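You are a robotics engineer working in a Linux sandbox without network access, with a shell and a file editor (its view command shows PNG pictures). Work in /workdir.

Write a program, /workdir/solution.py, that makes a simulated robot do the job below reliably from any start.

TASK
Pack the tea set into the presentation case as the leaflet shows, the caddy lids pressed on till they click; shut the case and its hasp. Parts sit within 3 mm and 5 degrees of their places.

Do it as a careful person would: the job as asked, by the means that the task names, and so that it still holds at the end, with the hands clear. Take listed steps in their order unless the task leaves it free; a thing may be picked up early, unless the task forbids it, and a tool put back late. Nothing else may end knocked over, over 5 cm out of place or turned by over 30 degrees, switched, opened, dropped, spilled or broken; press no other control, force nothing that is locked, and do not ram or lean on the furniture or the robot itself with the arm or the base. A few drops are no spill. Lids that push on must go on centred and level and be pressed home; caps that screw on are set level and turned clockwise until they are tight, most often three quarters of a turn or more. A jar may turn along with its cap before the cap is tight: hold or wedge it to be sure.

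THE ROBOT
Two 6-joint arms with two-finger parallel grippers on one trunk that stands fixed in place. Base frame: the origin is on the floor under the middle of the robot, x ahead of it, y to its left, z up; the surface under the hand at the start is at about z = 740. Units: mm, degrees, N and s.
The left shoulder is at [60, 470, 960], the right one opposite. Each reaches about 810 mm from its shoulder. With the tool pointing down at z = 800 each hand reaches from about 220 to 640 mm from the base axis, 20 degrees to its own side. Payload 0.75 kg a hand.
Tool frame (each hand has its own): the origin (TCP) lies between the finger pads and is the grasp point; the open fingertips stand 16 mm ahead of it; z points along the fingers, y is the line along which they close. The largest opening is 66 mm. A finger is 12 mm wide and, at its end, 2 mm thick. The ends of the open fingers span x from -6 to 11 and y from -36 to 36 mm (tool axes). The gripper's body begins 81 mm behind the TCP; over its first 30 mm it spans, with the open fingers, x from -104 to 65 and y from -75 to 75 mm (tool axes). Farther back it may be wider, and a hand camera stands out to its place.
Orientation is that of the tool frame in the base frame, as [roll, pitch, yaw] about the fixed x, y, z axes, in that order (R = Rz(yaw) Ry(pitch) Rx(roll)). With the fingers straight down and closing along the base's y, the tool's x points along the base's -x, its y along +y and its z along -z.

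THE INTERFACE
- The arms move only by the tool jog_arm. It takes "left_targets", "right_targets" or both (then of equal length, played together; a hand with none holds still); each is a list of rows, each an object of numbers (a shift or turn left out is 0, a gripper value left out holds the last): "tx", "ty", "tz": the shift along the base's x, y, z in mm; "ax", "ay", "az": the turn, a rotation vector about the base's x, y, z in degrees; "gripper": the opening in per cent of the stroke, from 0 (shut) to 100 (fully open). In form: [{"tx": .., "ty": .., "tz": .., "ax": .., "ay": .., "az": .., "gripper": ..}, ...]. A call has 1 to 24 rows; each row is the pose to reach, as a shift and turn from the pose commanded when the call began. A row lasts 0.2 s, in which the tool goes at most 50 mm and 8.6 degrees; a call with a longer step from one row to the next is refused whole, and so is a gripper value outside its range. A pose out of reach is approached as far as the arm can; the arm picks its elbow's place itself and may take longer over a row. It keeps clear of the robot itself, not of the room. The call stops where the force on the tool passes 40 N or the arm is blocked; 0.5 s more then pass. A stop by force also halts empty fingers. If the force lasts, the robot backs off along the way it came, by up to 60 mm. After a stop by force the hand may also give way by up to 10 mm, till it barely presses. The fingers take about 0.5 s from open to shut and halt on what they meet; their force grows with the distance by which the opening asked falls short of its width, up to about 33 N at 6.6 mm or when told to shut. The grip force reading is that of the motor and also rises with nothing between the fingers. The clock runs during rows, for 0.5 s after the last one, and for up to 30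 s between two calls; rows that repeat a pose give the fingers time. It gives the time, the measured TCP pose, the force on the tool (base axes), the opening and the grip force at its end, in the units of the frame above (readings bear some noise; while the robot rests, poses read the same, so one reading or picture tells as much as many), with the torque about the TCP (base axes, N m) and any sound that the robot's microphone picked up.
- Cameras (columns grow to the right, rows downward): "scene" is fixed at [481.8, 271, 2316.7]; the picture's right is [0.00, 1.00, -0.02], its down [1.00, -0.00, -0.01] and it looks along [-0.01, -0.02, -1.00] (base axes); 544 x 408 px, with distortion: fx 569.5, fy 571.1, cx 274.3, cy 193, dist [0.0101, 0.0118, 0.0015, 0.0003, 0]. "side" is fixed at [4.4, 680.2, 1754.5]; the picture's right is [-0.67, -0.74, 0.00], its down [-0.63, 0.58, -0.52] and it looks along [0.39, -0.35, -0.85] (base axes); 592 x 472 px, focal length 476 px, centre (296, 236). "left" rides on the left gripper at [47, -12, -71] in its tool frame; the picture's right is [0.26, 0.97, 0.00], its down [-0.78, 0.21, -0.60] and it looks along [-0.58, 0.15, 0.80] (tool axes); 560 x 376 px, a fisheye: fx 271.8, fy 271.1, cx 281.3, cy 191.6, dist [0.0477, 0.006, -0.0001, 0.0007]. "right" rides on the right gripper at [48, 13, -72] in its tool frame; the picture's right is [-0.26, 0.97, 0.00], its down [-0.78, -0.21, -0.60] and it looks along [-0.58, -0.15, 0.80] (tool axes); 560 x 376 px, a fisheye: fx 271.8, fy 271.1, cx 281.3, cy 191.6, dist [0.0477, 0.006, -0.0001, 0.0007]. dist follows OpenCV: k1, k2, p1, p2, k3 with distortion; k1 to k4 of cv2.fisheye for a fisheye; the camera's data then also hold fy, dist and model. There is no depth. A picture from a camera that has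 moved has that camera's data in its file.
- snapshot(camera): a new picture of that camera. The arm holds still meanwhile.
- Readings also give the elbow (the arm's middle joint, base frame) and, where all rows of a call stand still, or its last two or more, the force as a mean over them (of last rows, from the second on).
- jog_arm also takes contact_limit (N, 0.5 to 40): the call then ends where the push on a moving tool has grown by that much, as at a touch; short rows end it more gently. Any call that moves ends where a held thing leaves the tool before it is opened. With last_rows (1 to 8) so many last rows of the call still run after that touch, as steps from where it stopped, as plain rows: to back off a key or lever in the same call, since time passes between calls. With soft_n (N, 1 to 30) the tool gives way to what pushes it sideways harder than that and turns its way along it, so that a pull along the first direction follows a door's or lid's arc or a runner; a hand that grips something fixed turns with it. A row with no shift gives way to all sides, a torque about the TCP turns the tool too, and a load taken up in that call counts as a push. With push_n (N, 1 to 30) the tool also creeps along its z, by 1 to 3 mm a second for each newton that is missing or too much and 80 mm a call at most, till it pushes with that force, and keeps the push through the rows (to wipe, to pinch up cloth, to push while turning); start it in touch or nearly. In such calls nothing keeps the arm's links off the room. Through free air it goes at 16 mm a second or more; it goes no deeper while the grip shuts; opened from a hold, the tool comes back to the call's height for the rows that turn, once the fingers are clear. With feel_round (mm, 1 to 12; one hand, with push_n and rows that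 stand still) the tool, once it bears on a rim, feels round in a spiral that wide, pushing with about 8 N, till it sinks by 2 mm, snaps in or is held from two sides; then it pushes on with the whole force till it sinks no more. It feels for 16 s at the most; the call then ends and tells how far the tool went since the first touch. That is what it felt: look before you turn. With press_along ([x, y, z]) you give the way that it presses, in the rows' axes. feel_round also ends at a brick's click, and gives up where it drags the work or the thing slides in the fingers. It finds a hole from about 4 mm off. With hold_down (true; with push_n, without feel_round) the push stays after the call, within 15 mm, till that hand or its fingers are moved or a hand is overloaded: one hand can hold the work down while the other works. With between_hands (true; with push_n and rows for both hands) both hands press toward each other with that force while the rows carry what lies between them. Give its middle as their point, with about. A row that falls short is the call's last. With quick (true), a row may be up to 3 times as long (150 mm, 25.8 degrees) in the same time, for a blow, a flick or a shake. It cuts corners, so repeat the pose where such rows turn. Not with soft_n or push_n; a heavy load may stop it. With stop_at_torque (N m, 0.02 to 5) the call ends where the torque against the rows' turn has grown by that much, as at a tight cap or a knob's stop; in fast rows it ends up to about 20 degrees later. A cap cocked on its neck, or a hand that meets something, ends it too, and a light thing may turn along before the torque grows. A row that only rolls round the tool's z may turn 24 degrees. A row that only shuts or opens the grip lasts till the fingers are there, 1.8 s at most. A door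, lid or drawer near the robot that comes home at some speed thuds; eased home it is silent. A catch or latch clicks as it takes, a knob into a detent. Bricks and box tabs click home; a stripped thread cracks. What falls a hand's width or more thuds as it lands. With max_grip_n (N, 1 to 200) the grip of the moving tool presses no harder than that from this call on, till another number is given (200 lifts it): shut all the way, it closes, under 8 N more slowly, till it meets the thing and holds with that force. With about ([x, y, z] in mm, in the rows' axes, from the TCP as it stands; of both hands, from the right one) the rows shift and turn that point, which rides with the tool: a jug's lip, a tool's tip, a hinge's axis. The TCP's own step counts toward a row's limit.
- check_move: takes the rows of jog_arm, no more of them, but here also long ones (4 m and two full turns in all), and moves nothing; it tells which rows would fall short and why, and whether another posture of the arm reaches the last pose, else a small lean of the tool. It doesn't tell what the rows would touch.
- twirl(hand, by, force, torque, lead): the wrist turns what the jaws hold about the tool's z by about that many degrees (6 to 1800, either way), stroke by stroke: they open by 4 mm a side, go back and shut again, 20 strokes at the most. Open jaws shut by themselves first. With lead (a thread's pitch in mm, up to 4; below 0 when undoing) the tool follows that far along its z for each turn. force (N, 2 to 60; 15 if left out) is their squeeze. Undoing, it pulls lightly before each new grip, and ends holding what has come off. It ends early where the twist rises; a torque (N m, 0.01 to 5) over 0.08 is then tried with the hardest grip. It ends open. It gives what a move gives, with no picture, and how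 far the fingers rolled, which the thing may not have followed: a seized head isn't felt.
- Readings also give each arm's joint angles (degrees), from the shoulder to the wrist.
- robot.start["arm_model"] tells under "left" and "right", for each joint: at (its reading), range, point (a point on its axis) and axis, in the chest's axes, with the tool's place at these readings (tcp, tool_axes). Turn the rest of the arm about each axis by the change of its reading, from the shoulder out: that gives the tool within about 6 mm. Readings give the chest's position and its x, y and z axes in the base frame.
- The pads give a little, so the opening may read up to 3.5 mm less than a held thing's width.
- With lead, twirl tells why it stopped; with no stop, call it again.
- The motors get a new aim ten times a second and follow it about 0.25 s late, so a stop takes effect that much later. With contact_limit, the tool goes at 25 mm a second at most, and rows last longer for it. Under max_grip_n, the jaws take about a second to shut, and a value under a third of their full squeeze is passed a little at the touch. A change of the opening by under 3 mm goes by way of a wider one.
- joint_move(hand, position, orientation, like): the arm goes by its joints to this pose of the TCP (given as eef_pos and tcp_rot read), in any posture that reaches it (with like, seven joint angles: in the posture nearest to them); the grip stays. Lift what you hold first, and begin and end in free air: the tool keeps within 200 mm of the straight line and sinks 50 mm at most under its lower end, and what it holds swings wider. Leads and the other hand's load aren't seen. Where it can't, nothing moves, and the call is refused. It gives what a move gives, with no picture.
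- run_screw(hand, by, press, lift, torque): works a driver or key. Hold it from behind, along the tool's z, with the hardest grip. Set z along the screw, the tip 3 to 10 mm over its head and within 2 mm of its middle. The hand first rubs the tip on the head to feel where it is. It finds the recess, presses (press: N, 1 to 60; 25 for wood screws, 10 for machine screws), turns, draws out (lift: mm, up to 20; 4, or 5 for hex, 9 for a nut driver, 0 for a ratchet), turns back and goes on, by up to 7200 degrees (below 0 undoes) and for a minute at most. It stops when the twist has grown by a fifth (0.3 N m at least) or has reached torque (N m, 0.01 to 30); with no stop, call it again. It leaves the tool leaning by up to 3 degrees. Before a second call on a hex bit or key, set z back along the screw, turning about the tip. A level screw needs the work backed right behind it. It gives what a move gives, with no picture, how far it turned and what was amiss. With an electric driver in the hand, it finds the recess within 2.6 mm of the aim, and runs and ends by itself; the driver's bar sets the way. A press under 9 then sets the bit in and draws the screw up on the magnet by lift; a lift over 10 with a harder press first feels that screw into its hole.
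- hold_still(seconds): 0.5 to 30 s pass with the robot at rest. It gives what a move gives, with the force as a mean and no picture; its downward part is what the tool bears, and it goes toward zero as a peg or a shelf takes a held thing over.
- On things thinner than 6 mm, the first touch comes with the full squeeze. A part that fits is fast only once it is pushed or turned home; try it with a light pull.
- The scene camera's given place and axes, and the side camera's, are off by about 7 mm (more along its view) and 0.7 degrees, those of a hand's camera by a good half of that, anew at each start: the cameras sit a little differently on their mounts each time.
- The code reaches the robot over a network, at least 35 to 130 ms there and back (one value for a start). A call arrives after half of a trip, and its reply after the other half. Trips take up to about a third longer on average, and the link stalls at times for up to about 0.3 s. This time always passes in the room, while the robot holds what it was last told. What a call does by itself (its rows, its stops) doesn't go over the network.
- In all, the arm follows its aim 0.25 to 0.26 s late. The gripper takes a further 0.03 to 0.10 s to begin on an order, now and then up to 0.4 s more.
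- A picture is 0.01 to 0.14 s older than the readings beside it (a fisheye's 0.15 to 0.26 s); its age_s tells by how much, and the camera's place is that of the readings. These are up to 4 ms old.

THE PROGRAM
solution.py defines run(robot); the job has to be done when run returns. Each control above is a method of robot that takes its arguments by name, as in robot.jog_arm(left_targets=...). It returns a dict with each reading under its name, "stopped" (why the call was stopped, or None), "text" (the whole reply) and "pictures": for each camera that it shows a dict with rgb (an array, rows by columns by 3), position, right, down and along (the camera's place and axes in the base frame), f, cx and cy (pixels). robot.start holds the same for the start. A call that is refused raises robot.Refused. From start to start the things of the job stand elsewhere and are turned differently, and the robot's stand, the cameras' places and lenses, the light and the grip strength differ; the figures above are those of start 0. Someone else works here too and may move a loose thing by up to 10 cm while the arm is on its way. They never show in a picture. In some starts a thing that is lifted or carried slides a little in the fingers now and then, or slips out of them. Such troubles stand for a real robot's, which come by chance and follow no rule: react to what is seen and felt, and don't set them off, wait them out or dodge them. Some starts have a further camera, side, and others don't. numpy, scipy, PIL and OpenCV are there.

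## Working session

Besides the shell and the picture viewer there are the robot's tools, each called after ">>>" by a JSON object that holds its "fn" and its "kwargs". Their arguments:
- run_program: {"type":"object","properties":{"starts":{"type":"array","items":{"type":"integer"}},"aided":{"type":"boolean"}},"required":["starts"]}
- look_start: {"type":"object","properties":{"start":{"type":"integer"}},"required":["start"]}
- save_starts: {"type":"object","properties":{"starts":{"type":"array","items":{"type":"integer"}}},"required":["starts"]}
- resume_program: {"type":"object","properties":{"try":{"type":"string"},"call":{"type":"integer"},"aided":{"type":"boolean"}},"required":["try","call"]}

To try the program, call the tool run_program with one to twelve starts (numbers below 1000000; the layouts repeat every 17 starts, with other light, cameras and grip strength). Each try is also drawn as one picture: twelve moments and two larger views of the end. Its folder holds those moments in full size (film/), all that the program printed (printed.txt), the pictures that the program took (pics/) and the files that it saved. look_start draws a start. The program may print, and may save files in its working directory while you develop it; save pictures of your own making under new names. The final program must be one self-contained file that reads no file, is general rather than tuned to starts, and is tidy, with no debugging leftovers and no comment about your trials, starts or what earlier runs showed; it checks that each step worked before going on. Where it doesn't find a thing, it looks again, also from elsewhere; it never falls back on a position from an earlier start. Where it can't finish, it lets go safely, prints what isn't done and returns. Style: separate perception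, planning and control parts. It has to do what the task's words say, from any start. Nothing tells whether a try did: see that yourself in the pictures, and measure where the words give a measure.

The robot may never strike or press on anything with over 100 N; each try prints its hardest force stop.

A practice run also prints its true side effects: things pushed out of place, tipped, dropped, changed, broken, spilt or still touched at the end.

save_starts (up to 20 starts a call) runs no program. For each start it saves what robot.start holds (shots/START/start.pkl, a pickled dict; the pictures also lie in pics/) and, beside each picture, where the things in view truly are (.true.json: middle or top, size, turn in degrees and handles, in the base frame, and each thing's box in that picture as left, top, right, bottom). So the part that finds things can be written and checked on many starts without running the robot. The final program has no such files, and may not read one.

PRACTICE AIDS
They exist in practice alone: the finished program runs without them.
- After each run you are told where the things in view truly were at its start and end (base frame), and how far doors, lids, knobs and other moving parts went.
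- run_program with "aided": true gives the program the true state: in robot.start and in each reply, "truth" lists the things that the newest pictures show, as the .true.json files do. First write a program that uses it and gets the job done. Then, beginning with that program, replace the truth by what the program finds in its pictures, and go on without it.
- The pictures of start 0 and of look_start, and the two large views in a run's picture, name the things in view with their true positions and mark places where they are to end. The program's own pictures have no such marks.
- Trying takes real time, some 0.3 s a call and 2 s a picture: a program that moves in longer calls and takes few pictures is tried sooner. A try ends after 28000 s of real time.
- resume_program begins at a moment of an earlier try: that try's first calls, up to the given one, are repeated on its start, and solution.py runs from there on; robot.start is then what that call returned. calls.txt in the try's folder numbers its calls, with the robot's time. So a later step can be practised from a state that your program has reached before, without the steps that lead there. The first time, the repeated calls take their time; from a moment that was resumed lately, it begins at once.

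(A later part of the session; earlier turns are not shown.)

```bash
cd /workdir && cat src/e_shapes.py src/l_places.py src/k_plan.py
```

```text
# ======================================================================
# Shapes: the case, the boards and the hand
# ======================================================================

TABLE_Z, TABLE_NEAR = 740.0, 210.0  # the table's height; how far its near edge lies before the middle of the boards
BOARD_HALF, BOARD_THICK = vec(165.0, 130.0), 8.0

# The case's frame lies on the table under its middle: x from the teapot to the caddies, y toward the hinge.
CASE_HALF, CASE_INNER, CASE_TOP, INSERT_TOP = vec(163.0, 103.0), vec(155.8, 95.8), 44.0, 39.8
WELLS = {'teapot': (-89.0, 51.8, 31.6, 31.0), 'pitcher': (12.2, 51.8, 27.5, 28.0),
         'red caddy': (73.2, 51.8, 22.2, 28.0), 'green caddy': (125.3, 51.8, 22.2, 28.0),
         'saucer 1': (-111.0, -25.3, 29.4, 8.0), 'saucer 2': (-37.0, -25.3, 29.4, 8.0),
         'saucer 3': (37.0, -25.3, 29.4, 8.0), 'saucer 4': (111.0, -25.3, 29.4, 8.0)}
TEAPOT_SLOT, TEAPOT_SLOT_HALF = (-149.0, -33.0), 8.3
SCOOP_SLOT_HALF, SCOOP_SLOT, SCOOP_SLOT_DEPTH = 56.4, (-92.0, -63.0), 6.0
HINGE, LID_OPEN, LID_DEPTH, LID_HOLLOW = vec(0.0, 106.0, 45.0), 100.0, 45.0, 35.0
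HASP_HINGE, HASP_LENGTH, HASP_HALF = vec(0.0, -105.0, 56.0), 41.0, 11.0


def box_points(low, high, steps=1):
    """Corners of a box, with further points along its edges."""
    t = np.linspace(0, 1, steps + 1)
    grid = np.stack(np.meshgrid(t, t, t, indexing='ij'), -1).reshape(-1, 3)
    return low + grid[np.sum((grid == 0) | (grid == 1), 1) >= 2] * (np.asarray(high) - low)


def box_distance(points, low, high):
    d = np.maximum(low - points, points - high)
    return np.linalg.norm(np.maximum(d, 0.0), axis=-1) + np.minimum(d.max(-1), 0.0)


def crosses_box(T, box, eyes, points, margin=0.0):
    """For each eye and point, whether the line between them runs through the box."""
    a, b = apply(inverse(T), eyes)[..., None, :], apply(inverse(T), points)
    d = b - a + 1e-9
    first, second = (box[0] - margin - a) / d, (box[1] + margin - a) / d
    enter, leave = np.minimum(first, second).max(-1), np.maximum(first, second).min(-1)
    return (enter < leave) & (leave > 0) & (enter < 1)


CASE_BOX = (vec(-CASE_HALF[0], -CASE_HALF[1], 0.0), vec(*CASE_HALF, CASE_TOP))
LID_BOX = (vec(-CASE_HALF[0], -CASE_HALF[1], CASE_TOP), vec(*CASE_HALF, CASE_TOP + LID_DEPTH))
HASP_BOX = (HASP_HINGE - vec(HASP_HALF, HASP_LENGTH, 5.0), HASP_HINGE + vec(HASP_HALF, 0.0, 3.0))


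def case_distance(points):
    hollow = box_distance(points, vec(*-CASE_INNER, INSERT_TOP), vec(*CASE_INNER, 200.0))
    return np.maximum(box_distance(points, *CASE_BOX), -hollow)


def lid_distance(points):
    hollow = box_distance(points, vec(*-CASE_INNER, -200.0), vec(*CASE_INNER, CASE_TOP + LID_HOLLOW))
    return np.minimum(np.maximum(box_distance(points, *LID_BOX), -hollow), box_distance(points, *HASP_BOX))


def board_distance(points):
    return box_distance(points, vec(*-BOARD_HALF, -20.0), vec(*BOARD_HALF, BOARD_THICK))


def lid_pose(angle):
    """Takes points of the shut lid, in the case's frame, to their places with the lid open by that angle."""
    return turned_about(pose(), HINGE, turn([-angle, 0.0, 0.0]))


def hasp_pose(lid_angle, angle):
    """The same for points of the hasp, which sticks out at an angle of 0 and is shut at 90."""
    return lid_pose(lid_angle) @ turned_about(pose(), HASP_HINGE, turn([angle, 0.0, 0.0]))


def case_outline(eye):
    """The edges of the case's lower half that show from the eye."""
    pieces = []

    def line(a, b, outward, change, count):
        pieces.append(Edges.line(a, b, outward, change, count))

    for axis in (0, 1):
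        for sign in (1, -1):
            n = np.eye(3)[axis] * sign
            half = np.eye(3)[1 - axis] * (CASE_INNER[1 - axis] - 6)
            inner, outer = n * CASE_INNER[axis], n * CASE_HALF[axis]
            lining = inner + UP * (INSERT_TOP if eye @ n < CASE_INNER[axis] else CASE_TOP)
            line(lining - half, lining + half, n, -YELLOWER, 24)
            if axis == 0 or sign < 0:
                outline = outer + UP * (CASE_TOP if eye @ n < CASE_HALF[axis] else 0.0)
                line(outline - half, outline + half, n, -BLUER, 24)
    for name, (x, y, radius, depth) in WELLS.items():
        centre = vec(x, y, INSERT_TOP)
        rim = Edges.circle(centre, radius, BRIGHTER, 28)
        whole = (np.abs(rim.outward[:, 1]) > 0.35) | (name != 'teapot')
        facing = np.sum((eye - rim.point) * rim.outward, 1) < 0
        pieces.append(rim[whole & (facing | (depth > 12))])
    y = WELLS['teapot'][1]
    for x, inward in zip(TEAPOT_SLOT, (1, -1)):
        line(vec(x, y - 5, INSERT_TOP), vec(x, y + 5, INSERT_TOP), vec(-inward, 0, 0), BRIGHTER, 3)
        for sign in (1, -1):
            a = vec(x + 2 * inward, y + sign * TEAPOT_SLOT_HALF, INSERT_TOP)
            line(a, a + vec(20 * inward, 0, 0), vec(0, sign, 0), BRIGHTER, 4)
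    return Edges.join(pieces)


def board_outline(eye):
    pieces = []
    for axis in (0, 1):
        for sign in (1, -1):
            n = np.eye(3)[axis] * sign
            half = np.eye(3)[1 - axis] * (BOARD_HALF[1 - axis] - 4)
            middle = n * BOARD_HALF[axis] + UP * (BOARD_THICK if eye @ n < BOARD_HALF[axis] else 0.0)
            pieces.append(Edges.line(middle - half, middle + half, n, -YELLOWER, 30))
    return Edges.join(pieces)


# Corners of a finger as its camera sees it, in tool axes, with y counted outward from the pad's face.
FINGER_FAR_TIP, FINGER_NEAR_TIP, FINGER_OUTER_TIP = vec(-1.2, 0.05, 15.9), vec(6.1, 0.1, 15.9), vec(8.6, 2.35, 15.9)
FINGER_FAR_ROOT, FINGER_OUTER_ROOT = vec(-19.3, 5.0, -35.0), vec(14.8, 15.0, -14.0)
FINGER_SILHOUETTE = np.array([FINGER_FAR_TIP, FINGER_NEAR_TIP, FINGER_OUTER_TIP, (16.0, 17.5, -20.0),
                              (16.0, 34.0, -24.0), (20.0, 42.0, -36.0), (20.0, 60.0, -70.0),
                              (0.0, 60.0, -110.0), (-40.0, 0.0, -110.0), (-30.0, 2.0, -62.0), FINGER_FAR_ROOT])

# Sections of a finger (z, least and most x, inner and outer y), and boxes of the hand's body.
FINGER_SECTIONS = np.array([(16, -1.2, 8.6, 0, 2.4), (8, -4.5, 10, 0.3, 5), (0, -7.5, 11, 0.5, 8), (-10, -12, 13.5, 1, 12),
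                            (-21, -17.5, 16, 2, 16), (-33, -24, 19, 3, 20), (-46, -31, 22, 4, 25), (-64, -23, 17, 4, 25)])
HAND_BOXES = [((-22, -77, -97), (18, 77, -74), 7), ((-120, -24, -138), (-66, 24, -95), 2),
              ((18, -25, -90), (60, 25, -70), 2), ((-45, -25, -135), (12, 25, -97), 1)]
HAND_BOUNDS = (-125, -80, -240), (65, 80, 20)
PAD_X = 3.0


def on_finger(points, sign, gap):
    return points * vec(1, sign, 1) + vec(0, sign * gap / 2, 0)


def finger_outline(gap):
    pieces = []
    for sign in (1, -1):
        for a, b, begin, end, outward, count in (
                (FINGER_FAR_TIP, FINGER_FAR_ROOT, 0.08, 0.9, (-1, -sign, 0), 24),
                (FINGER_FAR_TIP, FINGER_NEAR_TIP, 0.15, 0.85, (0, -sign, 1), 8),
                (FINGER_OUTER_TIP, FINGER_OUTER_ROOT, 0.06, 1.2, (1, sign, 0), 20)):
            a, b = on_finger(a, sign, gap), on_finger(b, sign, gap)
            pieces.append(Edges.line(a + begin * (b - a), a + end * (b - a), outward, BRIGHTER, count))
    return Edges.join(pieces)


def hand_balls(gap):
    """Points on the hand with the room (mm) that each needs."""
    finger = np.array([(x, y, z, 0.06 * (16 - z)) for z, low, high, inner, outer in FINGER_SECTIONS
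                       for x, y in ((low, inner), (high, inner), (low, outer), (high, outer))])
    balls = [np.c_[on_finger(finger[:, :3], sign, gap), finger[:, 3]] for sign in (1, -1)]
    for low, high, steps in HAND_BOXES:
        balls.append([(x, y, z, 7.0) for x in np.linspace(low[0], high[0], 2 + (steps == 2))
                      for y in np.linspace(low[1], high[1], steps + 1) for z in (low[2], high[2])])
    return np.vstack(balls + [[(-8, 0, -150, 48), (0, 0, -200, 48)]])

# ======================================================================
# Planning: the places of the parts, in the leaflet's order
# ======================================================================

class Place:
    """Where a part belongs: over a well, its foot at a height, having passed a rim at another (case's frame)."""

    def __init__(self, name, shape, well, foot, rim, base=None):
        self.name, self.shape, self.base = name, shape, base
        self.T = pose([*WELLS[well][:2], foot] if well else [0.0, np.mean(SCOOP_SLOT), foot])
        self.entry = rim - foot


def in_well(name, shape):
    return Place(name, shape, name, INSERT_TOP - WELLS[name][3], INSERT_TOP)


def on_top(name, shape, base, entry):
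    rim = base.T[2, 3] + base.shape.height
    return Place(name, shape, base.name, rim - entry, rim, base)


def leaflet_places():
    teapot, pitcher = in_well('teapot', TEAPOT), in_well('pitcher', PITCHER)
    infuser = on_top('infuser', INFUSER, teapot, 31.0)
    pot_lid = Place('teapot lid', POT_LID, 'teapot', infuser.T[2, 3] + INFUSER.height - 7.0,
                    infuser.T[2, 3] + INFUSER.height, infuser)
    caddies = [in_well('red caddy', RED_CADDY), in_well('green caddy', GREEN_CADDY)]
    saucers = [in_well('saucer %d' % number, SAUCER) for number in (1, 2, 3, 4)]
    return ([teapot, pitcher, infuser, on_top('sieve', SIEVE, pitcher, 8.0), pot_lid] + caddies
            + [on_top(shape.name, shape, caddy, 12.5) for shape, caddy in zip((RED_LID, GREEN_LID), caddies)] + saucers
            + [on_top('cup' + saucer.name[-2:], CUP, saucer, 9.0) for saucer in saucers]
            + [Place('scoop', SCOOP, None, INSERT_TOP - SCOOP_SLOT_DEPTH, INSERT_TOP)])


PLACES = leaflet_places()

# ======================================================================
# Planning: room for the arm, routes and viewpoints
# ======================================================================

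FULL_GAP = 66.0
FAR = 40.0


class Trouble(Exception):
    """A step did not work out."""


class Lost(Trouble):
    """A part is no longer where it was thought to be."""

    def __init__(self, part, how):
        super().__init__('the %s %s' % (part.shape.name, how))
        self.part = part


def between(a, b, shift_step, turn_step):
    """Poses on the straight way from a to b, without a."""
    d = difference(b, a)
    count = max(1, math.ceil(max(norm(d[:3]) / shift_step, norm(d[3:]) / turn_step)))
    return [moved(a, d * i / count) for i in range(1, count + 1)]


def room_of(points, radii, solids):
    """For each row of balls, the least distance to the solids, up to FAR."""
    room = np.full(points.shape[:-1], FAR)
    radii = np.broadcast_to(radii, room.shape)
    reach = FAR + radii.max()
    low, high = points.min(1) - reach, points.max(1) + reach
    for solid in solids:
        near = np.flatnonzero(np.all((low < solid.high) & (high > solid.low), 1))
        if len(near):
            room[near] = np.minimum(room[near], solid.distance(apply(solid.to_own, points[near])) - radii[near])
    return room.min(1)


def arm_room(linkage, poses, balls, solids):
    """The room that the arm, and the balls that ride with its tool, have at each pose; far below 0 out of reach."""
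    poses = np.reshape(poses, (-1, 4, 4))
    angles, spare = linkage.solve(poses)
    room = np.full(len(poses), -1000.0)
    within = spare > 0
    if within.any():
        elbow, wrist = linkage.frames(angles[within])[:2]
        links = elbow[:, None] + np.linspace(0, 0.85, 6)[:, None] * (wrist - elbow)[:, None]
        hand = balls[:, :3] @ np.swapaxes(poses[within, :3, :3], 1, 2) + poses[within, None, :3, 3]
        room[within] = np.minimum(room_of(links, 45.0, solids), room_of(hand, balls[:, 3], solids))
    return room


def swing(linkage, a, b):
    """Poses from a to b, without a, as the joints turn evenly."""
    begin, end = linkage.solve(np.array([a, b]))[0]
    count = max(1, math.ceil(max(norm(a[:3, 3] - b[:3, 3]) / 25.0, np.abs(end - begin).max() / 6.0)))
    return list(linkage.tool(np.linspace(begin, end, count + 1)[1:]))


def raised(linkage, T, level, pull):
    """The pose lifted to the level and drawn toward the shoulder, by more where it would be out of reach."""
    inward = -bearing(linkage.azimuth(T[:3, 3]))
    for more in range(0, 200, 15):
        via = shifted(T, UP * max(level - T[2, 3], 0.0) + inward * (pull + more))
        if linkage.solve(via)[1] > 0.5:
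            return via
    return T


def plan_route(linkage, start, goal, balls, solids, margin=12.0):
    """The lowest way between two poses that keeps the margin, or as much of it as its ends allow; or None."""
    end_room = arm_room(linkage, [start, goal], balls, solids)
    if end_room[1] < -100:
        return None
    end_room[0] = max(end_room[0], -100)
    lowest = min(start[2, 3], goal[2, 3])
    options = [(lift, pulls) for lift in (0, 20, 45, 70, 100, 140, 190, 250, 310)
               for pulls in ((0, 0), (70, 70), (0, 110), (110, 0), (160, 160))]
    for lift, pulls in sorted(options, key=lambda option: option[0] + 0.6 * sum(option[1])):
        first, second = (raised(linkage, T, lowest + lift, pull) if lift or pull else T
                         for T, pull in zip((start, goal), pulls))
        legs = [between(start, first, 15.0, 6.0), swing(linkage, first, second), between(second, goal, 15.0, 6.0)]
        poses = np.array([T for leg in legs for T in leg])
        from_ends = np.array([np.linalg.norm(poses[:, :3, 3] - T[:3, 3], axis=1) for T in (start, goal)])
        needed = np.minimum(margin, np.min(end_room[:, None] + 0.15 * from_ends, 0) - 1.0)
        room = arm_room(linkage, poses, balls, solids)
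        if end_room[0] <= -100:
            room[from_ends[0] < 20.0] = FAR
        if np.all(room > np.maximum(needed, -50.0)):
            return [first] * (2 if first is not start else 0) + legs[1] + [second, goal] * (second is not goal)
    return None


def sight_quality(world, blank, cameras, points):
    """How well each camera pose shows each point (0 to 1); blank is a view that tells which pixels are hidden."""
    eyes = cameras[:, :3, 3]
    offsets = points - eyes[:, None]
    distance = np.linalg.norm(offsets, axis=-1)
    free = sample(blank.inset, blank.lens.project(offsets @ cameras[:, :3, :3]), 0.0)
    quality = np.clip(free * distance / blank.lens.f[0] / 35.0, 0, 1) * np.clip(330.0 / distance, 0, 1) ** 2
    quality *= np.clip((-offsets[..., 2] / distance - 0.5) / 0.2, 0, 1)
    return quality * ~world.behind_case(eyes, points)


def viewpoints(linkage):
    """Poses of the tool from which its camera looks down at the table."""
    poses = [pose(linkage.shoulder * vec(1, 1, 0) + distance * bearing(azimuth) + height * UP,
                  tool_axes(azimuth, lean, roll))
             for distance, lean in ((240, -8), (310, 0), (380, 0), (450, 0), (520, 5), (590, 15))
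             for azimuth in range(-75, 76, 10) for height in (930.0, 1000.0) for roll in (0, -55, 55)]
    return np.array([T for T in poses if T[0, 3] > 220])


def close_viewpoints(linkage, spot):
    """Poses of the tool from which its camera has a close view of the spot."""
    return np.array([pose(spot, tool_axes(linkage.azimuth(spot) + skew, lean)) @ pose(vec(25.0, 0.0, -110.0))
                     for skew in range(-120, 121, 30) for lean in (0, 20, 40, 55)])
```

```bash
cd /workdir && cat src/l_grasp.py src/e_turned.py
```

```text
# ======================================================================
# Planning: grasps, and the legs by which a part gets to its place
# ======================================================================

HOVER, OPEN_PLAY, RELEASE_PLAY = 62.0, 14.0, 7.0
RISKY = 4.0


def opening(shape, play):
    return min(shape.width + play, FULL_GAP)


def ring_grasps(shape, leans):
    """The tool's poses in the part's frame, by lean and by azimuth; the fingers close across the part's axis."""
    height, depth = shape.grip
    pad = pose(-vec(PAD_X, 0.0, depth))
    return np.array([[pose([x, 0.0, height], tool_axes(azimuth, lean)) @ pad for x, azimuth in shape.holds] for lean in leans])


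def lean_of(poses):
    return np.degrees(np.arccos(np.clip(-poses[..., 2, 2], -1, 1)))


def backed_off(poses, distance):
    """The poses drawn back along their axes; those that lean much are righted on the way, to keep the wrist bent."""
    righting = np.maximum(lean_of(poses) - 42.0, 0.0)[..., None] * min(distance / HOVER, 1.0)
    turns = small_poses(np.concatenate([0 * poses[..., :3, 2], unit(np.cross(UP, poses[..., :3, 2])) * righting], -1))
    righted = turns @ poses
    righted[..., :3, 3] = poses[..., :3, 3] - distance * righted[..., :3, 2]
    return righted


def facing(shape, T, linkage):
    """The same pose, but a round part is turned about its axis to face the way it leans, or away from the shoulder."""
    if not shape.round:
        return T
    way = -UP if 0.98 > abs(T[2, 2]) else bearing(linkage.azimuth(T[:3, 3]))
    return T @ pose(R=turn_z(heading(way @ T[:3, :3])))


def pose_risks(linkage, poses, gap, ground, others, dip):
    """How risky each pose is for taking or leaving a part, coming along the tool's axis; inf where it will not do.

    The fingers may reach so far (dip) into the ground.
    """
    shape, poses = poses.shape[:-2], poses.reshape(-1, 4, 4)
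    angles, spare = linkage.solve(poses)
    lean = lean_of(poses)
    keep = np.flatnonzero((spare > 1.0) & (lean < 63.0))
    balls = hand_balls(gap)
    tips = balls[:, 2] > 10.0
    depth, room = np.zeros(len(poses)), np.full(len(poses), FAR)
    depth[keep] = np.minimum(arm_room(linkage, poses[keep], balls[tips], ground), 0.0)
    keep = keep[depth[keep] > -dip]
    for distance, solids, where in ((dip, ground, ~tips), (0.0, others, slice(None)), (18.0, others, slice(None)),
                                    (40.0, others, slice(None)), (HOVER, ground + others, slice(None))):
        if len(keep):
            clear = arm_room(linkage, backed_off(poses[keep], distance), balls[where], solids)
            room[keep] = np.minimum(room[keep], clear + 8.0 * (solids is ground))
            keep = keep[clear > (0.0 if solids is ground else 1.5)]
    merits = (np.minimum(room, 12.0) + 1.5 * depth - 0.12 * lean - 0.002 * lean ** 2 + 0.25 * np.minimum(spare, 22.0)
              - 0.012 * np.abs(angles[:, 5]))
    risks = np.full(len(poses), np.inf)
    risks[keep] = np.exp(-merits[keep] / 6.0)
    return risks.reshape(shape)


class Target:
    """Where a part is to be set down: on the ground, or at its place in the case."""

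    def __init__(self, T, place=None):
        self.T, self.place = T, place
        self.entry = place.entry if place else 0.0

    def poses(self, shape, linkage):
        """The target's pose, in each of the turns about the upright that will do."""
        turns = [0.0, 180.0] if shape is SCOOP else [0.0]
        if shape.round and self.T[2, 2] > 0.5:
            turns = np.arange(0, 360, 15.0) + linkage.azimuth(self.T[:3, 3]) - heading(self.T[:3, 0])
        return np.array([turned_about(self.T, self.T[:3, 3], turn_z(angle)) for angle in turns])


class Leg:
    """One carry: the arm, its grasp, and where the part is set down."""

    def __init__(self, risk, arm, grasp, target):
        self.risk, self.arm, self.grasp, self.target = risk, arm, grasp, target


def safest(legs):
    return min((leg for leg in legs if leg), key=lambda leg: leg.risk, default=None)


class LegPlanner:
    """Finds carries for one part among the others."""

    def __init__(self, rig, part, but=(), case=None):
        """The parts in but are left out, and the case may be taken to stand at another pose."""
        world = rig.world
        self.rig, self.world, self.part, self.shape = rig, world, part, part.shape
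        self.ground = world.grounds(case)
        self.obstacles = world.furniture() + world.case_solids(case)[1:] + world.part_solids([part, *but])
        self.others = {arm: self.obstacles + [rig.parked_hand(rig.other(arm))] for arm in rig.arms}
        self.leans = np.arange(-100, 101, 10) if part.tilt > 35 else np.r_[-55:-44:5, -40:41:10, 45:56:5]
        self.grasps = ring_grasps(self.shape, self.leans)
        self.known = {}

    def can_take(self):
        return any(self.pick_risks(arm, self.part.T).min() < RISKY for arm in self.rig.arms)

    def pick_risks(self, arm, T):
        key = arm, T.tobytes()
            poses = facing(self.shape, T, arm.linkage) @ self.grasps
            self.known[key] = pose_risks(arm.linkage, poses, opening(self.shape, OPEN_PLAY), self.ground, self.others[arm], 1.0)

    def place_risks(self, arm, target, grasps):
        """Risks and poses of the tool, for each of the target's turns and each grasp."""
        poses = target.poses(self.shape, arm.linkage)[:, None] @ grasps
        others = [solid for solid in self.others[arm] if solid.distance(apply(solid.to_own, target.T[:3, 3])) > 1.0]
        return pose_risks(arm.linkage, poses, opening(self.shape, RELEASE_PLAY), self.ground, others, 5.0), poses

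    def arrival_risks(self, arm, target):
        """For each grasp, the risk of the best way to set the part down."""
        key = arm, target
            alike = self.shape.round and target.T[2, 2] > 0.999
            grasps = self.grasps[:, :1] if alike else self.grasps
            risks = self.place_risks(arm, target, grasps.reshape(-1, 4, 4))[0].min(0).reshape(grasps.shape[:2])
            self.known[key] = risks * (2.0 if target.place else 1.0)

    def leg(self, T, target):
        """The best single carry from the pose T to the target, or None."""
        legs = []
        for arm in self.rig.arms:
            if max(arm.linkage.distance(T[:3, 3]), arm.linkage.distance(target.T[:3, 3])) < 775.0:
                risks = self.pick_risks(arm, T)
                if np.isfinite(risks).any():
                    risks = risks + self.arrival_risks(arm, target) + 0.002 * np.abs(self.leans)[:, None] * (T[2, 2] > 0.8)
                if np.isfinite(risks).any():
                    grasp = facing(self.shape, T, arm.linkage) @ self.grasps[np.unravel_index(risks.argmin(), risks.shape)]
                    legs.append(Leg(risks.min() + 0.04 * self.rig.is_parked(arm), arm, inverse(T) @ grasp, target))
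        return safest(legs)

    def free_spots(self, cost, count, keep_out=None):
        """Level spots with room around them, the cheapest first and some way apart."""
        world, radius = self.world, min(self.shape.span, 28.0)
        points = world.middle + np.stack(np.meshgrid(np.arange(-176, 260, 8.0), np.arange(-520, 520, 12.0), [0.0]), -1).reshape(-1, 3)
        points[:, 2] = world.ground(points)
        ring = Edges.circle(np.zeros(3), radius + 4.0, ANY_CHANGE, 8).point
        around = points[:, None] + ring
        level = np.all(world.ground(around) == points[:, 2:], 1) & world.in_work_area(around).all(1)
        points = points[level & ~world.over_case(points)]
        column = points[:, None] + UP * vec(6, 20, 40, 70)[:, None]
        room = room_of(column, radius, self.obstacles + world.case_solids())
        costs = cost(points) - 2.0 * np.minimum(room, 30.0)
        costs[room < 8.0] = np.inf
        if keep_out is not None:
            costs[keep_out(points, self.shape.span)] = np.inf
        spots = []
        while len(spots) < count and np.isfinite(costs.min()):
            spots.append(points[costs.argmin()])
            costs[np.linalg.norm(points - spots[-1], axis=1) < 55.0] = np.inf
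        return spots

    def rests(self, spot, tilt, azimuth):
        """Targets on the ground at the spot, with the part tilted by so much, in the turns that differ."""
        turns = [0.0] if self.shape.round and tilt < 45 else np.arange(0, 180 if self.shape is SCOOP else 360, 45.0)
        for yaw in turns:
            T = pose(spot, turn_z(azimuth + yaw) @ turn([0.0, tilt, 0.0]))
            if tilt > 45:
                T = shifted(T, (spot - apply(T, self.shape.middle)) * vec(1, 1, 0))
            T = self.world.dropped(self.shape, T)
            points = apply(T, np.vstack(self.shape.hulls))
            low = points[points[:, 2] < spot[2] + 12.0]
            if (np.all(self.world.ground(low) == spot[2]) and self.world.in_work_area(low - vec(8, 0, 0)).all()
                    and room_of(points[None], 0.0, self.obstacles + self.world.case_solids())[0] > 5.0):
                yield Target(T)

    def by_way_of(self, relay, target):
        """The first of two legs, with the risk of both."""
        second = self.leg(relay.T, target)
        first = second and self.leg(self.part.T, relay)
        return first and Leg(first.risk + second.risk + 0.25, first.arm, first.grasp, relay)

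    def nearest_linkage(self, T):
        return min((arm.linkage for arm in self.rig.arms), key=lambda linkage: linkage.distance(T[:3, 3]))

    def plan(self, target):
        """The first leg of the best way to the target, straight there or by way of a free spot; or None."""
        best = self.leg(self.part.T, target)
        ends = [self.nearest_linkage(T).shoulder for T in (self.part.T, target.T)]

        def stretch(points):
            return np.max([np.abs(np.linalg.norm((points - end)[:, :2], axis=1) - 400.0) for end in ends], 0)

        if not best or best.risk > 0.9:
            for number, spot in enumerate(self.free_spots(stretch, 6)):
                best = safest([best] + [self.by_way_of(relay, target) for relay in self.rests(spot, 0.0, 0.0)])
                if best and best.risk < 1.0 + number:
                    break
        return best or self.fetch()

    def way_down(self, arm):
        """A free spot on which the arm can set down the part as it holds it."""
        here, grasp = self.part.T[:3, 3], inverse(arm.hold)[None]
        spots = self.free_spots(lambda points: np.linalg.norm(points - here, axis=1), 8)
        for tilt in (0.0, 18.0, 63.0, 90.0):
            for spot in spots:
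                for rest in self.rests(spot, tilt, arm.linkage.azimuth(spot)):
                    if self.place_risks(arm, rest, grasp)[0].min() < 3.0:
                        return rest
        raise Trouble('no spot is found to set down the %s' % self.shape.name)

    def fetch(self, keep_out=None):
        """A leg that takes the part to where its arm works best, upright if that can be, else lying handily; or None."""
        T, linkage = self.part.T, self.nearest_linkage(self.part.T)
        spots = self.free_spots(lambda points: np.abs(np.linalg.norm((points - linkage.shoulder)[:, :2], axis=1) - 420.0)
                                + 0.2 * np.linalg.norm(points - T[:3, 3], axis=1), 5, keep_out)
        tipped = [18.0] + [tilt for tilt in self.shape.tilts if tilt % 180] if self.part.tilt > 35 else []
        for tilt in [0.0] + tipped:
            best = None
            for spot in spots:
                righted = Target(self.world.dropped(self.shape, pose(spot, turn([0.0, 18.0, 0.0]))))
                best = safest([best] + [self.by_way_of(rest, righted) if tilt > 45 else self.leg(T, rest)
                                        for rest in self.rests(spot, tilt, linkage.azimuth(spot))])
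                if best and best.risk < 0.5:
                    break
            if best:
                return best
        return None


def plan_leg(rig, parts, target):
    """One of the parts with its next leg toward the target; or a neighbour that hinders it, with a leg out of the way."""
    plans = []
    for part in sorted(parts, key=lambda part: norm(part.middle - target.T[:3, 3])):
        leg = LegPlanner(rig, part).plan(target)
        if leg and leg.risk < RISKY:
            return part, leg
        plans += [(part, leg)] if leg else []
    for part in parts:
        if not LegPlanner(rig, part).can_take():
            near = [other for other in rig.world.parts if not other.place and 0.0 < norm(other.middle - part.middle) < 160.0]
            near.sort(key=lambda other: norm(other.middle - part.middle))
            for but in [[other] for other in near] + [near[:count] for count in range(2, len(near) + 1)]:
                leg = LegPlanner(rig, part, but).can_take() and LegPlanner(rig, but[0]).fetch(
                    lambda points, radius: np.linalg.norm(points - part.middle, axis=1) < 150.0)
                if leg:
                    return but[0], leg
    if not plans:
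        raise Trouble('no way is found to take the %s' % parts[0].shape.name)
    return min(plans, key=lambda plan: plan[1].risk)

# ======================================================================
# Shapes: the parts of the tea set. A part's frame lies in the middle of its foot, z along its axis.
# ======================================================================

CHINA, STEEL, WOOD, KNOB = bits(GREY), bits(GREY, DARK) | MIRROR, bits(BROWN), bits(NAVY, CLOTH)
RED_PAINT, GREEN_PAINT = bits(RED, RUST, BROWN), bits(GREEN, OLIVE)


class Turned:
    """A round part.

    profile: (radius, height, materials from there up) of its outside; rings: (radius, height, change of colour, kind)
    of further edges; tilts: how it can come to rest; grip: (height, depth in the fingers) at which it is held;
    holds: (shift along x, azimuth) of the ways to hold it.
    """
    round, holds = True, [(0.0, azimuth) for azimuth in range(0, 360, 15)]

    def __init__(self, name, profile, rings, tilts, grip):
        self.name, self.rings, self.tilts, self.grip = name, rings, tilts, grip
        self.profile = np.array([row[:2] for row in profile], float)
        self.skins = np.array([row[2] for row in profile])
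        self.radius, self.height = self.profile.max(0)
        self.span = self.radius
        self.width = 2 * float(self.radius_at(grip[0]))
        self.middle = vec(0, 0, self.height / 2)
        a = (np.arange(36) + 0.5) * 2 * np.pi / 36
        self.radial = np.c_[np.cos(a), np.sin(a), 0 * a]
        self.body = (self.profile[:, None, :1] * self.radial[::2] + self.profile[:, None, 1:] * UP).reshape(-1, 3)
        self.hulls, self.core = [self.body], self

    def radius_at(self, heights):
        return np.interp(heights, self.profile[:, 1], self.profile[:, 0], left=0.0, right=0.0)

    def distance(self, points):
        h = points[..., 2]
        side = np.hypot(points[..., 0], points[..., 1]) - np.interp(h, self.profile[:, 1], self.profile[:, 0])
        end = np.maximum(-h, h - self.height)
        return np.hypot(np.maximum(side, 0), np.maximum(end, 0)) + np.minimum(np.maximum(side, end), 0)

    def pierced(self, eye, points, front_only):
        """Whether the lines of sight to the points run through the part."""
        d = unit(points - eye)
        level = (self.profile[:, 1] - points[:, 2:]) / np.where(np.abs(d[:, 2:]) < 1e-3, 1e-3, d[:, 2:])
        nearest = -np.sum(points[:, :2] * d[:, :2], 1) / (np.sum(d[:, :2] ** 2, 1) + 1e-9)
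        t = np.c_[level, nearest[:, None] * vec(0.15, 0.5, 1.0)]
        q = points[:, None] + t[..., None] * d[:, None]
        limit = np.c_[np.broadcast_to(self.profile[:, 0], level.shape), self.radius_at(q[:, -3:, 2])]
        inside = np.hypot(q[..., 0], q[..., 1]) < limit - 0.06
        return np.any(inside & (t < -0.3) if front_only else inside, 1)

    def silhouette(self, eye):
        r, h = self.profile.T
        count = len(self.radial)
        radial = np.tile(self.radial, (len(r), 1))
        points = np.repeat(r, count)[:, None] * radial + np.repeat(h, count)[:, None] * UP
        pieces = [Edges(points, np.c_[-radial[:, 1], radial[:, 0], radial[:, 2]], radial, ANY_CHANGE,
                        np.repeat(self.skins | np.roll(self.skins, 1) * (h > 0), count))
                  [(np.repeat(r, count) > 16.8) | (np.arange(len(points)) % 2 == 0)]]
        away, toward = math.hypot(eye[0], eye[1]) + 1e-6, math.atan2(eye[1], eye[0])
        for k in np.flatnonzero(np.diff(h) > 2.5):
            cosine = (r[k] + (eye[2] - h[k]) * (r[k + 1] - r[k]) / (h[k + 1] - h[k])) / away
            for sign in (1, -1) if abs(cosine) < 1 else ():
                out = bearing(math.degrees(toward + sign * math.acos(cosine)))
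                a, b = r[k] * out + h[k] * UP, r[k + 1] * out + h[k + 1] * UP
                seen = math.sqrt(max(norm(b - a) ** 2 - float((b - a) @ unit(a - eye)) ** 2, 0.0))
                if seen > 2.1:
                    pieces.append(Edges.line(a, b, out, ANY_CHANGE, round(seen / 4), self.skins[k]))
        edges = Edges.join(pieces)
        edges = edges[~self.pierced(eye, edges.point, False)]
        outward = unit(np.cross(edges.tangent, edges.point - eye))
        from_axis = edges.point - UP * np.clip(edges.point[:, 2:], 1.0, self.height - 1.0)
        sign = np.sign(np.sum(outward * from_axis, 1))
        return Edges(edges.point, edges.tangent, outward * sign[:, None], ANY_CHANGE, edges.inside)

    def outline(self, eye):
        pieces = [self.silhouette(eye)]
        for radius, height, change, kind in self.rings:
            ring = Edges.circle(height * UP, radius, change, 28)
            if kind == 'mouth':
                opening = ring.point + (eye - ring.point) * (self.height - height) / max(eye[2] - height, 1e-3)
                clear = np.hypot(opening[:, 0], opening[:, 1]) < self.profile[-1, 0] - 1.5
                pieces.append(ring[clear & (eye[2] > height + 15)])
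            elif kind == 'knob':
                pieces.append(ball_edges(eye, height * UP, radius, change))
            else:
                facing = np.sum(ring.outward * unit(eye - ring.point), 1) > 0.25
                keep = facing & ~self.pierced(eye, ring.point, True) & ((eye[2] > height + 2) | (kind == 'band'))
                pieces.append(Edges(ring.point, ring.tangent, -UP, change)[keep])
        return Edges.join(pieces)


def ball_edges(eye, centre, radius, change):
    """The outline of a ball on a lid, as far as the lid does not hide it."""
    edges = Edges.circle(np.zeros(3), radius, change, 12).placed(pose(centre, turn_onto(UP, unit(eye - centre))))
    return edges[(edges.point[:, 2] > centre[2] - 0.6 * radius) & (eye[2] > centre[2])]


class Teapot(Turned):
    """A round body with a spout toward -x and a handle toward +x; these are (x, height, radius) along their middles."""
    round, holds = False, [(0.0, end + azimuth) for end in (0, 180) for azimuth in range(-30, 31, 15)]
    TUBES = (np.array([(-32, 19.5, 5.4), (-41, 23, 5.0), (-46, 33, 4.3), (-49, 41, 3.9), (-55, 46.5, 3.6)]),
             np.array([(29, 38.5, 3.2), (38, 40, 3.2), (46, 35, 3.2), (48.6, 27, 3.2), (46, 19, 3.2), (39, 15, 3.2),
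                       (32, 14, 3.2)]))
    TUBE_BOX = (vec(-58.0, -5.5, 11.0), vec(52.0, 5.5, 49.0))

    def __init__(self, *args):
        super().__init__(*args)
        self.hulls, self.span, self.core = [self.body, box_points(*self.TUBE_BOX)], 58.0, Turned(*args)

    def distance(self, points):
        return np.minimum(super().distance(points), box_distance(points, *self.TUBE_BOX))

    def tubes(self, eye):
        pieces = []
        for tube in self.TUBES:
            knots = np.insert(tube, 1, 0.0, 1)
            samples = np.concatenate([knots[:-1] + t * np.diff(knots, axis=0) for t in (0.25, 0.75)])
            along = np.tile(unit(np.diff(knots[:, :3], axis=0)), (2, 1))
            across = unit(np.cross(along, samples[:, :3] - eye))
            pieces += [Edges(samples[:, :3] + side * samples[:, 3:], along, side, ANY_CHANGE, CHINA)
                       for side in (across, -across)]
        tubes = Edges.join(pieces)
        return tubes[~self.pierced(eye, tubes.point, False)]

    def outline(self, eye):
        return Edges.join([super().outline(eye), self.tubes(eye)])


class Scoop:
    """A trough along x, open at both ends."""
    name, round, tilts, grip = 'scoop', False, (0,), (9.0, 12.0)
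    holds = [(x, azimuth) for x in (0.0, -8.0, 8.0, -16.0, 16.0) for azimuth in (0, 180)]
    half_length, radius, inner, height, foot = 55.0, 12.8, 10.3, 10.0, 6.0
    width, span, middle = 2 * radius, 56.0, vec(0, 0, height / 2)

    def __init__(self):
        self.box = vec(-self.half_length, -self.radius, 0.0), vec(self.half_length, self.radius, self.height)
        self.body = np.array([(x, sign * y, z) for x in np.linspace(-1, 1, 23) * self.half_length for sign in (1, -1)
                              for y, z in ((self.foot, 0.0), (11.0, 3.5), (self.radius, self.height))])
        self.hulls, self.core = [self.body], self

    def distance(self, points):
        return box_distance(points, *self.box)

    def outline(self, eye):
        pieces = []
        for sign in (1, -1):
            for y, change in ((self.radius, -BRIGHTER), (self.inner, BRIGHTER)):
                end = vec(self.half_length - 3, sign * y, self.height)
                pieces.append(Edges.line(end * vec(-1, 1, 1), end, vec(0, sign, 0), change, 16))
            end = vec(sign * self.half_length, self.foot, 2.0)
            pieces.append(Edges.line(end * vec(1, -1, 1), end, vec(sign, 0, 0), ANY_CHANGE, 6))
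        return Edges.join(pieces)


def caddy(name, paint, change):
    return Turned(name, [(20.8, 0, paint | MIRROR), (21.0, 44, paint | MIRROR), (19.5, 44.1, STEEL), (19.3, 56.5, STEEL), (18.2, 58, STEEL)],
                  [(18.4, 58, ANY_CHANGE, 'rim'), (21.0, 43.4, change, 'band')], (0, 90), (37.0, 8.0))


def caddy_lid(name, paint):
    return Turned(name, [(21.2, 0, paint), (21.4, 13.1, paint), (20.7, 14, paint)],
                  [(21.0, 13.6, ANY_CHANGE, 'rim')], (0,), (7.5, 11.0))


TEAPOT = Teapot('teapot', [(r, h, CHINA) for r, h in ((20, 0), (26.7, 7), (29.8, 14), (30, 22), (30, 30), (28.9, 38),
                                                       (23, 44), (23, 50))],
                [(19.5, 50, BRIGHTER, 'mouth'), (23, 50, ANY_CHANGE, 'rim')], (0,), (32.0, 12.0))
PITCHER = Turned('pitcher', [(r, h, CHINA) for r, h in ((17.7, 0), (17.7, 3), (25.6, 10.9), (25.8, 49), (25.8, 50))],
                 [(22.8, 50, BRIGHTER, 'mouth'), (25.9, 49.6, ANY_CHANGE, 'rim')], (0, 90, 180), (38.0, 8.0))
INFUSER = Turned('infuser', [(r, h, STEEL) for r, h in ((14, 0), (16.9, 3), (17.1, 30.6), (22.8, 30.7), (23, 33))],
                 [(15.7, 33, BRIGHTER, 'mouth'), (23, 33, ANY_CHANGE, 'rim')], (0, 80, 90, 180), (32.0, 11.0))
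SIEVE = Turned('sieve', [(r, h, CHINA) for r, h in ((18, 0), (21.5, 7), (27.2, 12), (28.1, 18), (28, 19))],
               [(25.4, 19, BRIGHTER, 'mouth'), (28, 18.6, ANY_CHANGE, 'rim')], (0, 180), (16.0, 9.0))
POT_LID = Turned('teapot lid', [(14, 0, CHINA), (14, 7, CHINA), (22.7, 7.1, CHINA), (23.1, 8.9, CHINA),
                                (5, 14, KNOB), (6.5, 19.5, KNOB), (4.5, 23.5, KNOB)],
                 [(6.0, 19.0, -BLUER, 'knob')], (0, 38), (19.5, 12.0))
RED_CADDY, GREEN_CADDY = caddy('red caddy', RED_PAINT, REDDER), caddy('green caddy', GREEN_PAINT, vec(-0.6, 1, -0.4))
RED_LID, GREEN_LID = caddy_lid('red lid', RED_PAINT), caddy_lid('green lid', GREEN_PAINT)
SAUCER = Turned('saucer', [(27.6, 0, WOOD), (28.1, 13.2, WOOD), (27.9, 13.8, WOOD)],
                [(14.9, 4.8, ANY_CHANGE, 'mouth'), (28, 13.5, ANY_CHANGE, 'rim')], (0,), (10.0, 12.0))
CUP = Turned('cup', [(r, h, CHINA) for r, h in ((12.3, 0), (12.3, 3), (16.5, 7.1), (20.8, 14), (22.9, 23), (25, 33.5),
                                                (24.9, 34))],
             [(23.1, 34, BRIGHTER, 'mouth'), (25, 33.6, ANY_CHANGE, 'rim')], (0, 63, 180), (32.5, 7.0))
SCOOP = Scoop()

TEA_SET = {TEAPOT: 1, PITCHER: 1, INFUSER: 1, SIEVE: 1, POT_LID: 1, RED_CADDY: 1, GREEN_CADDY: 1, RED_LID: 1,
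           GREEN_LID: 1, SAUCER: 4, CUP: 4, SCOOP: 1}


class Part:
    """One thing of the set, at a pose; merit tells how well the pictures bore that out; place is where it is packed."""

    def __init__(self, shape, T, merit=0.0):
        self.shape, self.T, self.merit, self.place = shape, T, merit, None

    @property
    def middle(self):
        return apply(self.T, self.shape.middle)

    @property
    def tilt(self):
        return angle_between(self.T[:3, 2], UP)

    def hulls(self):
        return [apply(self.T, hull) for hull in self.shape.hulls]
```

```bash
cd /workdir && cat src/d_edges.py src/c_colour.py; ls runs | tail -12; cat resume.txt; ls runs/017_start0
```

```text
# ======================================================================
# Perception: fitting the edges of a known shape to a picture
# ======================================================================

BRIGHTER = vec(0.4, 0.4, 0.2)
YELLOWER = vec(0.5, 0.5, -1.0)
BLUER = vec(-0.3, -0.7, 1.0)
REDDER = vec(1.0, -0.6, -0.4)
ANY_CHANGE = vec(0.0, 0.0, 0.0)
MIRROR = 1 << 15
CLOSE = 1.5  # pixels per millimetre


class Edges:
    """Samples on a shape's edges: place, direction, outward side and how the colour changes outward.

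    Where inside is not 0, its bits name the materials that have to end at the edge; a MIRROR may show any colour.
    """

    def __init__(self, point, tangent, outward, change, inside=0):
        self.point = np.atleast_2d(point)
        self.tangent, self.outward, self.change = (
            np.broadcast_to(a, self.point.shape) for a in (tangent, outward, change))
        self.inside = np.broadcast_to(inside, len(self.point))

    def __len__(self):
        return len(self.point)

    def fields(self):
        return self.point, self.tangent, self.outward, self.change, self.inside

    def __getitem__(self, keep):
        return Edges(*(field[keep] for field in self.fields()))

    def placed(self, T):
        R = T[:3, :3].T
        return Edges(apply(T, self.point), self.tangent @ R, self.outward @ R, self.change, self.inside)

    @staticmethod
    def join(pieces):
        return Edges(*map(np.concatenate, zip(*(piece.fields() for piece in pieces))))

    @staticmethod
    def line(a, b, outward, change, count, inside=0):
        a, b = np.asarray(a, float), np.asarray(b, float)
        t = (np.arange(count)[:, None] + 0.5) / count
        return Edges(a + t * (b - a), unit(b - a), np.asarray(outward, float), change, inside)

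    @staticmethod
    def circle(centre, radius, change, count=36):
        a = (np.arange(count) + 0.5) * 2 * np.pi / count
        radial = np.c_[np.cos(a), np.sin(a), 0 * a]
        return Edges(centre + radius * radial, np.c_[-np.sin(a), np.cos(a), 0 * a], radial, change)


def bits(*kinds):
    return sum(1 << kind for kind in kinds)


def strength(step, change):
    """How much of the expected change a step in colour has; where any change will do, tint counts most."""
    unsigned = np.sqrt(np.maximum(3.0 * np.sum(step ** 2, -1) - 8.0 * step.mean(-1) ** 2, 0.0))
    return np.where(change.any(-1), np.sum(step * change, -1), unsigned)


def sample(image, pixels, border=0, method=cv2.INTER_LINEAR):
    shape = pixels.shape[:-1]
    flat = np.ascontiguousarray(pixels, np.float32).reshape(-1, 2)
    rows = -(-len(flat) // 1024) or 1
    padded = np.zeros((rows * 1024, 2), np.float32)
    padded[:len(flat)] = flat
    out = cv2.remap(image, padded.reshape(rows, 1024, 2), None, method, borderValue=(border,) * 4)
    return out.reshape((rows * 1024,) + image.shape[2:])[:len(flat)].reshape(shape + image.shape[2:])


class View:
    """A picture with its lens and the camera's pose.

    It marks the pixels that the robot's own fingers hide, and those that have the room's clutter behind them.
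    """

    def __init__(self, picture, T=None, gains=(1.0, 1.0, 1.0)):
        self.lens = Lens(picture)
        self.raw = np.asarray(picture['rgb'])[..., :3]
        self.hidden, self.cluttered = np.zeros((2,) + self.raw.shape[:2], np.uint8)
        if self.lens.fisheye:
            black = (cv2.blur(self.raw.max(2), (3, 3)) < 4).astype(np.uint8)
            rows, columns = np.indices(black.shape)
            black[np.hypot(columns - self.lens.c[0], rows - self.lens.c[1]) < 0.5 * self.lens.width] = 0
            self.hidden = cv2.dilate(black, np.ones((13, 13), np.uint8))
        self.place(camera_pose(picture) if T is None else T)
        self.image = cv2.GaussianBlur(self.raw.astype(np.float32), (0, 0), 0.6) * np.float32(gains)
        self.labels = materials(self.image)

    def place(self, T):
        self.T, self.to_camera, self.eye = T, inverse(T), T[:3, 3]

    def project(self, points):
        return self.lens.project(apply(self.to_camera, points))

    def rays(self, pixels):
        return self.lens.rays(pixels) @ self.T[:3, :3].T

    def on_level(self, pixels, height):
        d = self.rays(pixels)
        return self.eye + d * ((height - self.eye[2]) / np.minimum(d[..., 2], -1e-3))[..., None]

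    def shows(self, points):
        return sample(self.hidden, self.project(points), 1, cv2.INTER_NEAREST) == 0

    def scale_at(self, point):
        """Pixels per millimetre."""
        return self.lens.f[0] / max(norm(point - self.eye), 1.0)

    def trace(self, edges):
        """Pixels of the edge samples and their outward normals in the picture."""
        p = edges.point
        uv, along, out = self.project(np.stack([p, p + 0.1 * edges.tangent, p + 0.1 * edges.outward]))
        t = unit(along - uv)
        n = np.c_[-t[:, 1], t[:, 0]]
        return uv, n * np.where(np.sum((out - uv) * n, 1) < 0, -1.0, 1.0)[:, None]

    def holds(self, pixels, inside):
        """Whether the pixels show one of the materials whose bits are set."""
        return (inside >> sample(self.labels, pixels, DARK, cv2.INTER_NEAREST)) & 1

    def lenient(self, edges, pixels):
        """Whether an edge counts at the pixels without its materials: in close views, and against clutter."""
        return (self.scale_at(edges.point.mean(0)) > CLOSE) | (sample(self.cluttered, pixels, 0, cv2.INTER_NEAREST) > 0)

    def match(self, edges, reach, hidden):
        """Finds the best step in colour within reach (pixels) of each sample, across the edge."""
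        uv, n = self.trace(edges)
        visible = sample(hidden, uv, 1, cv2.INTER_NEAREST) == 0
        edges, uv, n = edges[visible], uv[visible], n[visible]
        t = np.c_[n[:, 1], -n[:, 0]]
        step = 0.5 if reach < 4 else 1.0
        s = np.arange(-math.ceil(reach / step) - 2, math.ceil(reach / step) + 3) * step
        line = uv[:, None] + n[:, None] * s[:, None]
        profile = sample(self.image, line + t[:, None] * vec(-0.8, 0.8)[:, None, None, None]).mean(0)
        slope = (profile[:, 2:] - profile[:, :-2]) / (2 * step)
        d = strength(slope, edges.change[:, None])
        line, s, middle = line[:, 2:-2], s[2:-2], d[:, 1:-1]
        peak = (middle >= d[:, 2:]) & (middle > d[:, :-2]) & (middle > 2.0)
        peak &= sample(hidden, line, 1, cv2.INTER_NEAREST) == 0
        merit = peak * np.sqrt(np.abs(middle)) * np.exp(-0.7 * (s / reach) ** 2)
        if edges.inside.any():
            within, beyond = self.holds(line + n[:, None] * vec(-2.2, 2.6)[:, None, None, None], edges.inside[:, None])
            bounds = ((within | (edges.inside >= MIRROR)[:, None]) > beyond) | (edges.inside == 0)[:, None]
            merit *= np.where(bounds, 1.0, 0.5 * self.lenient(edges, uv)[:, None])
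        i, k = np.arange(len(uv)), merit.argmax(1)
        bend = np.minimum(d[i, k] - 2 * d[i, k + 1] + d[i, k + 2], -1e-6)
        offset = s[k] + step * np.clip(0.5 * (d[i, k] - d[i, k + 2]) / bend, -0.5, 0.5)
        return Matches(visible, uv + n * offset[:, None], n, merit[i, k] > 0)


class Matches:
    """Which samples of some edges are visible, and for these, where the picture has its edge."""

    def __init__(self, visible, pixel, normal, found):
        self.visible, self.pixel, self.normal, self.found = visible, pixel, normal, found

    def misses(self, view, points):
        return np.sum((view.project(points) - self.pixel) * self.normal, -1)

    def normal_equations(self, view, points, pivot, width):
        """Robust least squares for a shift and a turn (radians) about the pivot; also how many samples agree."""
        points = points[self.visible]
        miss = self.misses(view, points + np.vstack([np.zeros(3), 0.05 * np.eye(3)])[:, None])
        slide = (miss[1:] - miss[0]).T / 0.05
        J = np.c_[slide, np.cross(points - pivot, slide)]
        weight = self.found / (1 + (miss[0] / (1.5 * width)) ** 2) ** 2 / (2.0 * width) ** 2
        leeway = np.maximum(0.9, 0.5 * view.lens.f[0] / np.linalg.norm(points - view.eye, axis=1))
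        agreeing = np.sum(self.found * np.exp(-0.5 * (miss[0] / leeway) ** 2))
        return J.T @ (J * weight[:, None]), -J.T @ (weight * miss[0]), agreeing


class Fit:
    """A shape's pose, and how many of its visible edge samples agree with it."""

    def __init__(self, T, agreeing, visible):
        self.T, self.agreeing, self.visible = T, agreeing, visible
        self.support = agreeing / (visible + 6.0)


def spread(*sigmas):
    """Information matrix of independent errors."""
    return np.diag(1.0 / np.square(np.array(sigmas, float)))


def refine(outline, sights, T, prior, reaches, centre=None):
    """Moves a shape's pose T till its edges lie on those in the pictures.

    sights are (view, hidden pixels); outline(eye) gives the edges that show from the eye, in the shape's frame.
    prior is the information on the pose's shift and turn (base axes) from centre, which is T if left out.
    """
    centre = T if centre is None else centre
    units = np.r_[np.ones(3), np.radians(np.ones(3))]
    for reach in reaches:
        width = max(0.45, 0.22 * reach)
        shapes = [outline(apply(inverse(T), view.eye)) for view, _ in sights]
        found = [view.match(edges.placed(T), reach, hidden) for (view, hidden), edges in zip(sights, shapes)]
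        for _ in range(2):
            sums = [matches.normal_equations(view, apply(T, edges.point), T[:3, 3], width)
                    for (view, _), edges, matches in zip(sights, shapes, found)]
            information, pull, agreeing = (sum(terms) for terms in zip(*sums))
            information, pull = information * np.outer(units, units), pull * units
            T = moved(T, np.linalg.solve(information + prior, pull + prior @ difference(centre, T)))
    return Fit(T, agreeing, sum(matches.visible.sum() for matches in found))

# ======================================================================
# Perception: materials, told apart by their tint (log of red and of blue over green)
# ======================================================================

DARK, TABLE, GREY, BOARD, LINING, BAMBOO, BROWN, RED, RUST, GREEN, OLIVE, NAVY, CLOTH = range(13)

TINT_STREAKS = [
    (TABLE, (-0.22, -0.06), (-0.14, -0.04)), (GREY, (-0.04, 0.0), (0.04, -0.10)),
    (GREY, (-0.03, 0.0), (-0.03, 0.14)), (BOARD, (0.13, -0.25), (0.215, -0.37)),
    (LINING, (0.16, -0.52), (0.36, -1.30)), (BAMBOO, (0.24, -0.46), (0.37, -0.70)),
    (BROWN, (0.26, -0.16), (0.42, -0.52)), (BROWN, (0.42, -0.52), (0.54, -0.90)),
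    (RED, (0.50, -0.02), (1.40, -0.08)), (RUST, (0.65, -0.38), (1.20, -0.42)),
    (GREEN, (-0.38, -0.24), (-0.95, -0.47)), (OLIVE, (-0.12, -0.52), (-0.60, -0.54)),
    (NAVY, (-0.07, 0.33), (-0.22, 0.65)), (CLOTH, (-0.27, 0.44), (-0.55, 0.70))]
TINT_STEP, TINT_SPAN = 0.01, 1.6


def material_table():
    axis = np.arange(-TINT_SPAN, TINT_SPAN, TINT_STEP) + TINT_STEP / 2
    tints = np.stack(np.meshgrid(axis, axis, indexing='ij'), -1)
    distances = []
    for _, a, b in TINT_STREAKS:
        a, b = vec(*a), vec(*b)
        along = np.clip((tints - a) @ (b - a) / norm(b - a) ** 2, 0, 1)
        distances.append(np.linalg.norm(tints - a - along[..., None] * (b - a), axis=-1))
    return np.array([streak[0] for streak in TINT_STREAKS], np.uint8)[np.argmin(distances, 0)]


MATERIAL_OF_TINT = material_table()


def tint_cells(image):
    level = np.log(cv2.GaussianBlur(image, (0, 0), 0.5) + 3)
    cells = (level[..., [0, 2]] - level[..., [1]] + TINT_SPAN) / TINT_STEP
    return np.clip(cells, 0, len(MATERIAL_OF_TINT) - 1).astype(int)


def materials(image):
    cells = tint_cells(image)
    return np.where(image.max(2) < 16, DARK, MATERIAL_OF_TINT[cells[..., 0], cells[..., 1]]).astype(np.uint8)


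def among(labels, kinds):
    table = np.zeros(256, bool)
    table[list(kinds)] = True
    return table[labels]


def white_balance(picture):
    """Gains that give the table top and the wooden boards their known tints."""
    image = np.asarray(picture['rgb'])[..., :3].astype(np.float32)
    cells = tint_cells(image)[image.max(2) > 45]
    counts = np.zeros(MATERIAL_OF_TINT.shape)
    np.add.at(counts, (cells[:, 0], cells[:, 1]), 1)
    counts = cv2.GaussianBlur(counts, (0, 0), 1.5)
    span = 18

    def around(tint):
        i, j = (round((t + TINT_SPAN) / TINT_STEP) for t in tint)
        return counts[i - span:i + span + 1, j - span:j + span + 1]

    both = around((-0.17, -0.05)) * (around((0.17, -0.32)) + 0.1 * around((0.18, -0.6)))
    i, j = np.unravel_index(both.argmax(), both.shape)
    return np.exp(-vec(i - span + 0.5, 0, j - span + 0.5) * TINT_STEP)
013_start9
014_start13
014_start9
015_start13
015_start9
016_start13
016_start9
017_start0
017_start6
017_start7
017_start8
018_start14
calls.pkl
calls.txt
ck0.pkl
ck109.pkl
ck124.pkl
ck58.pkl
ck74.pkl
ck89.pkl
film
film.png
log.txt
pics
printed.txt
solution.pycat: resume.txt: No such file or directory
```

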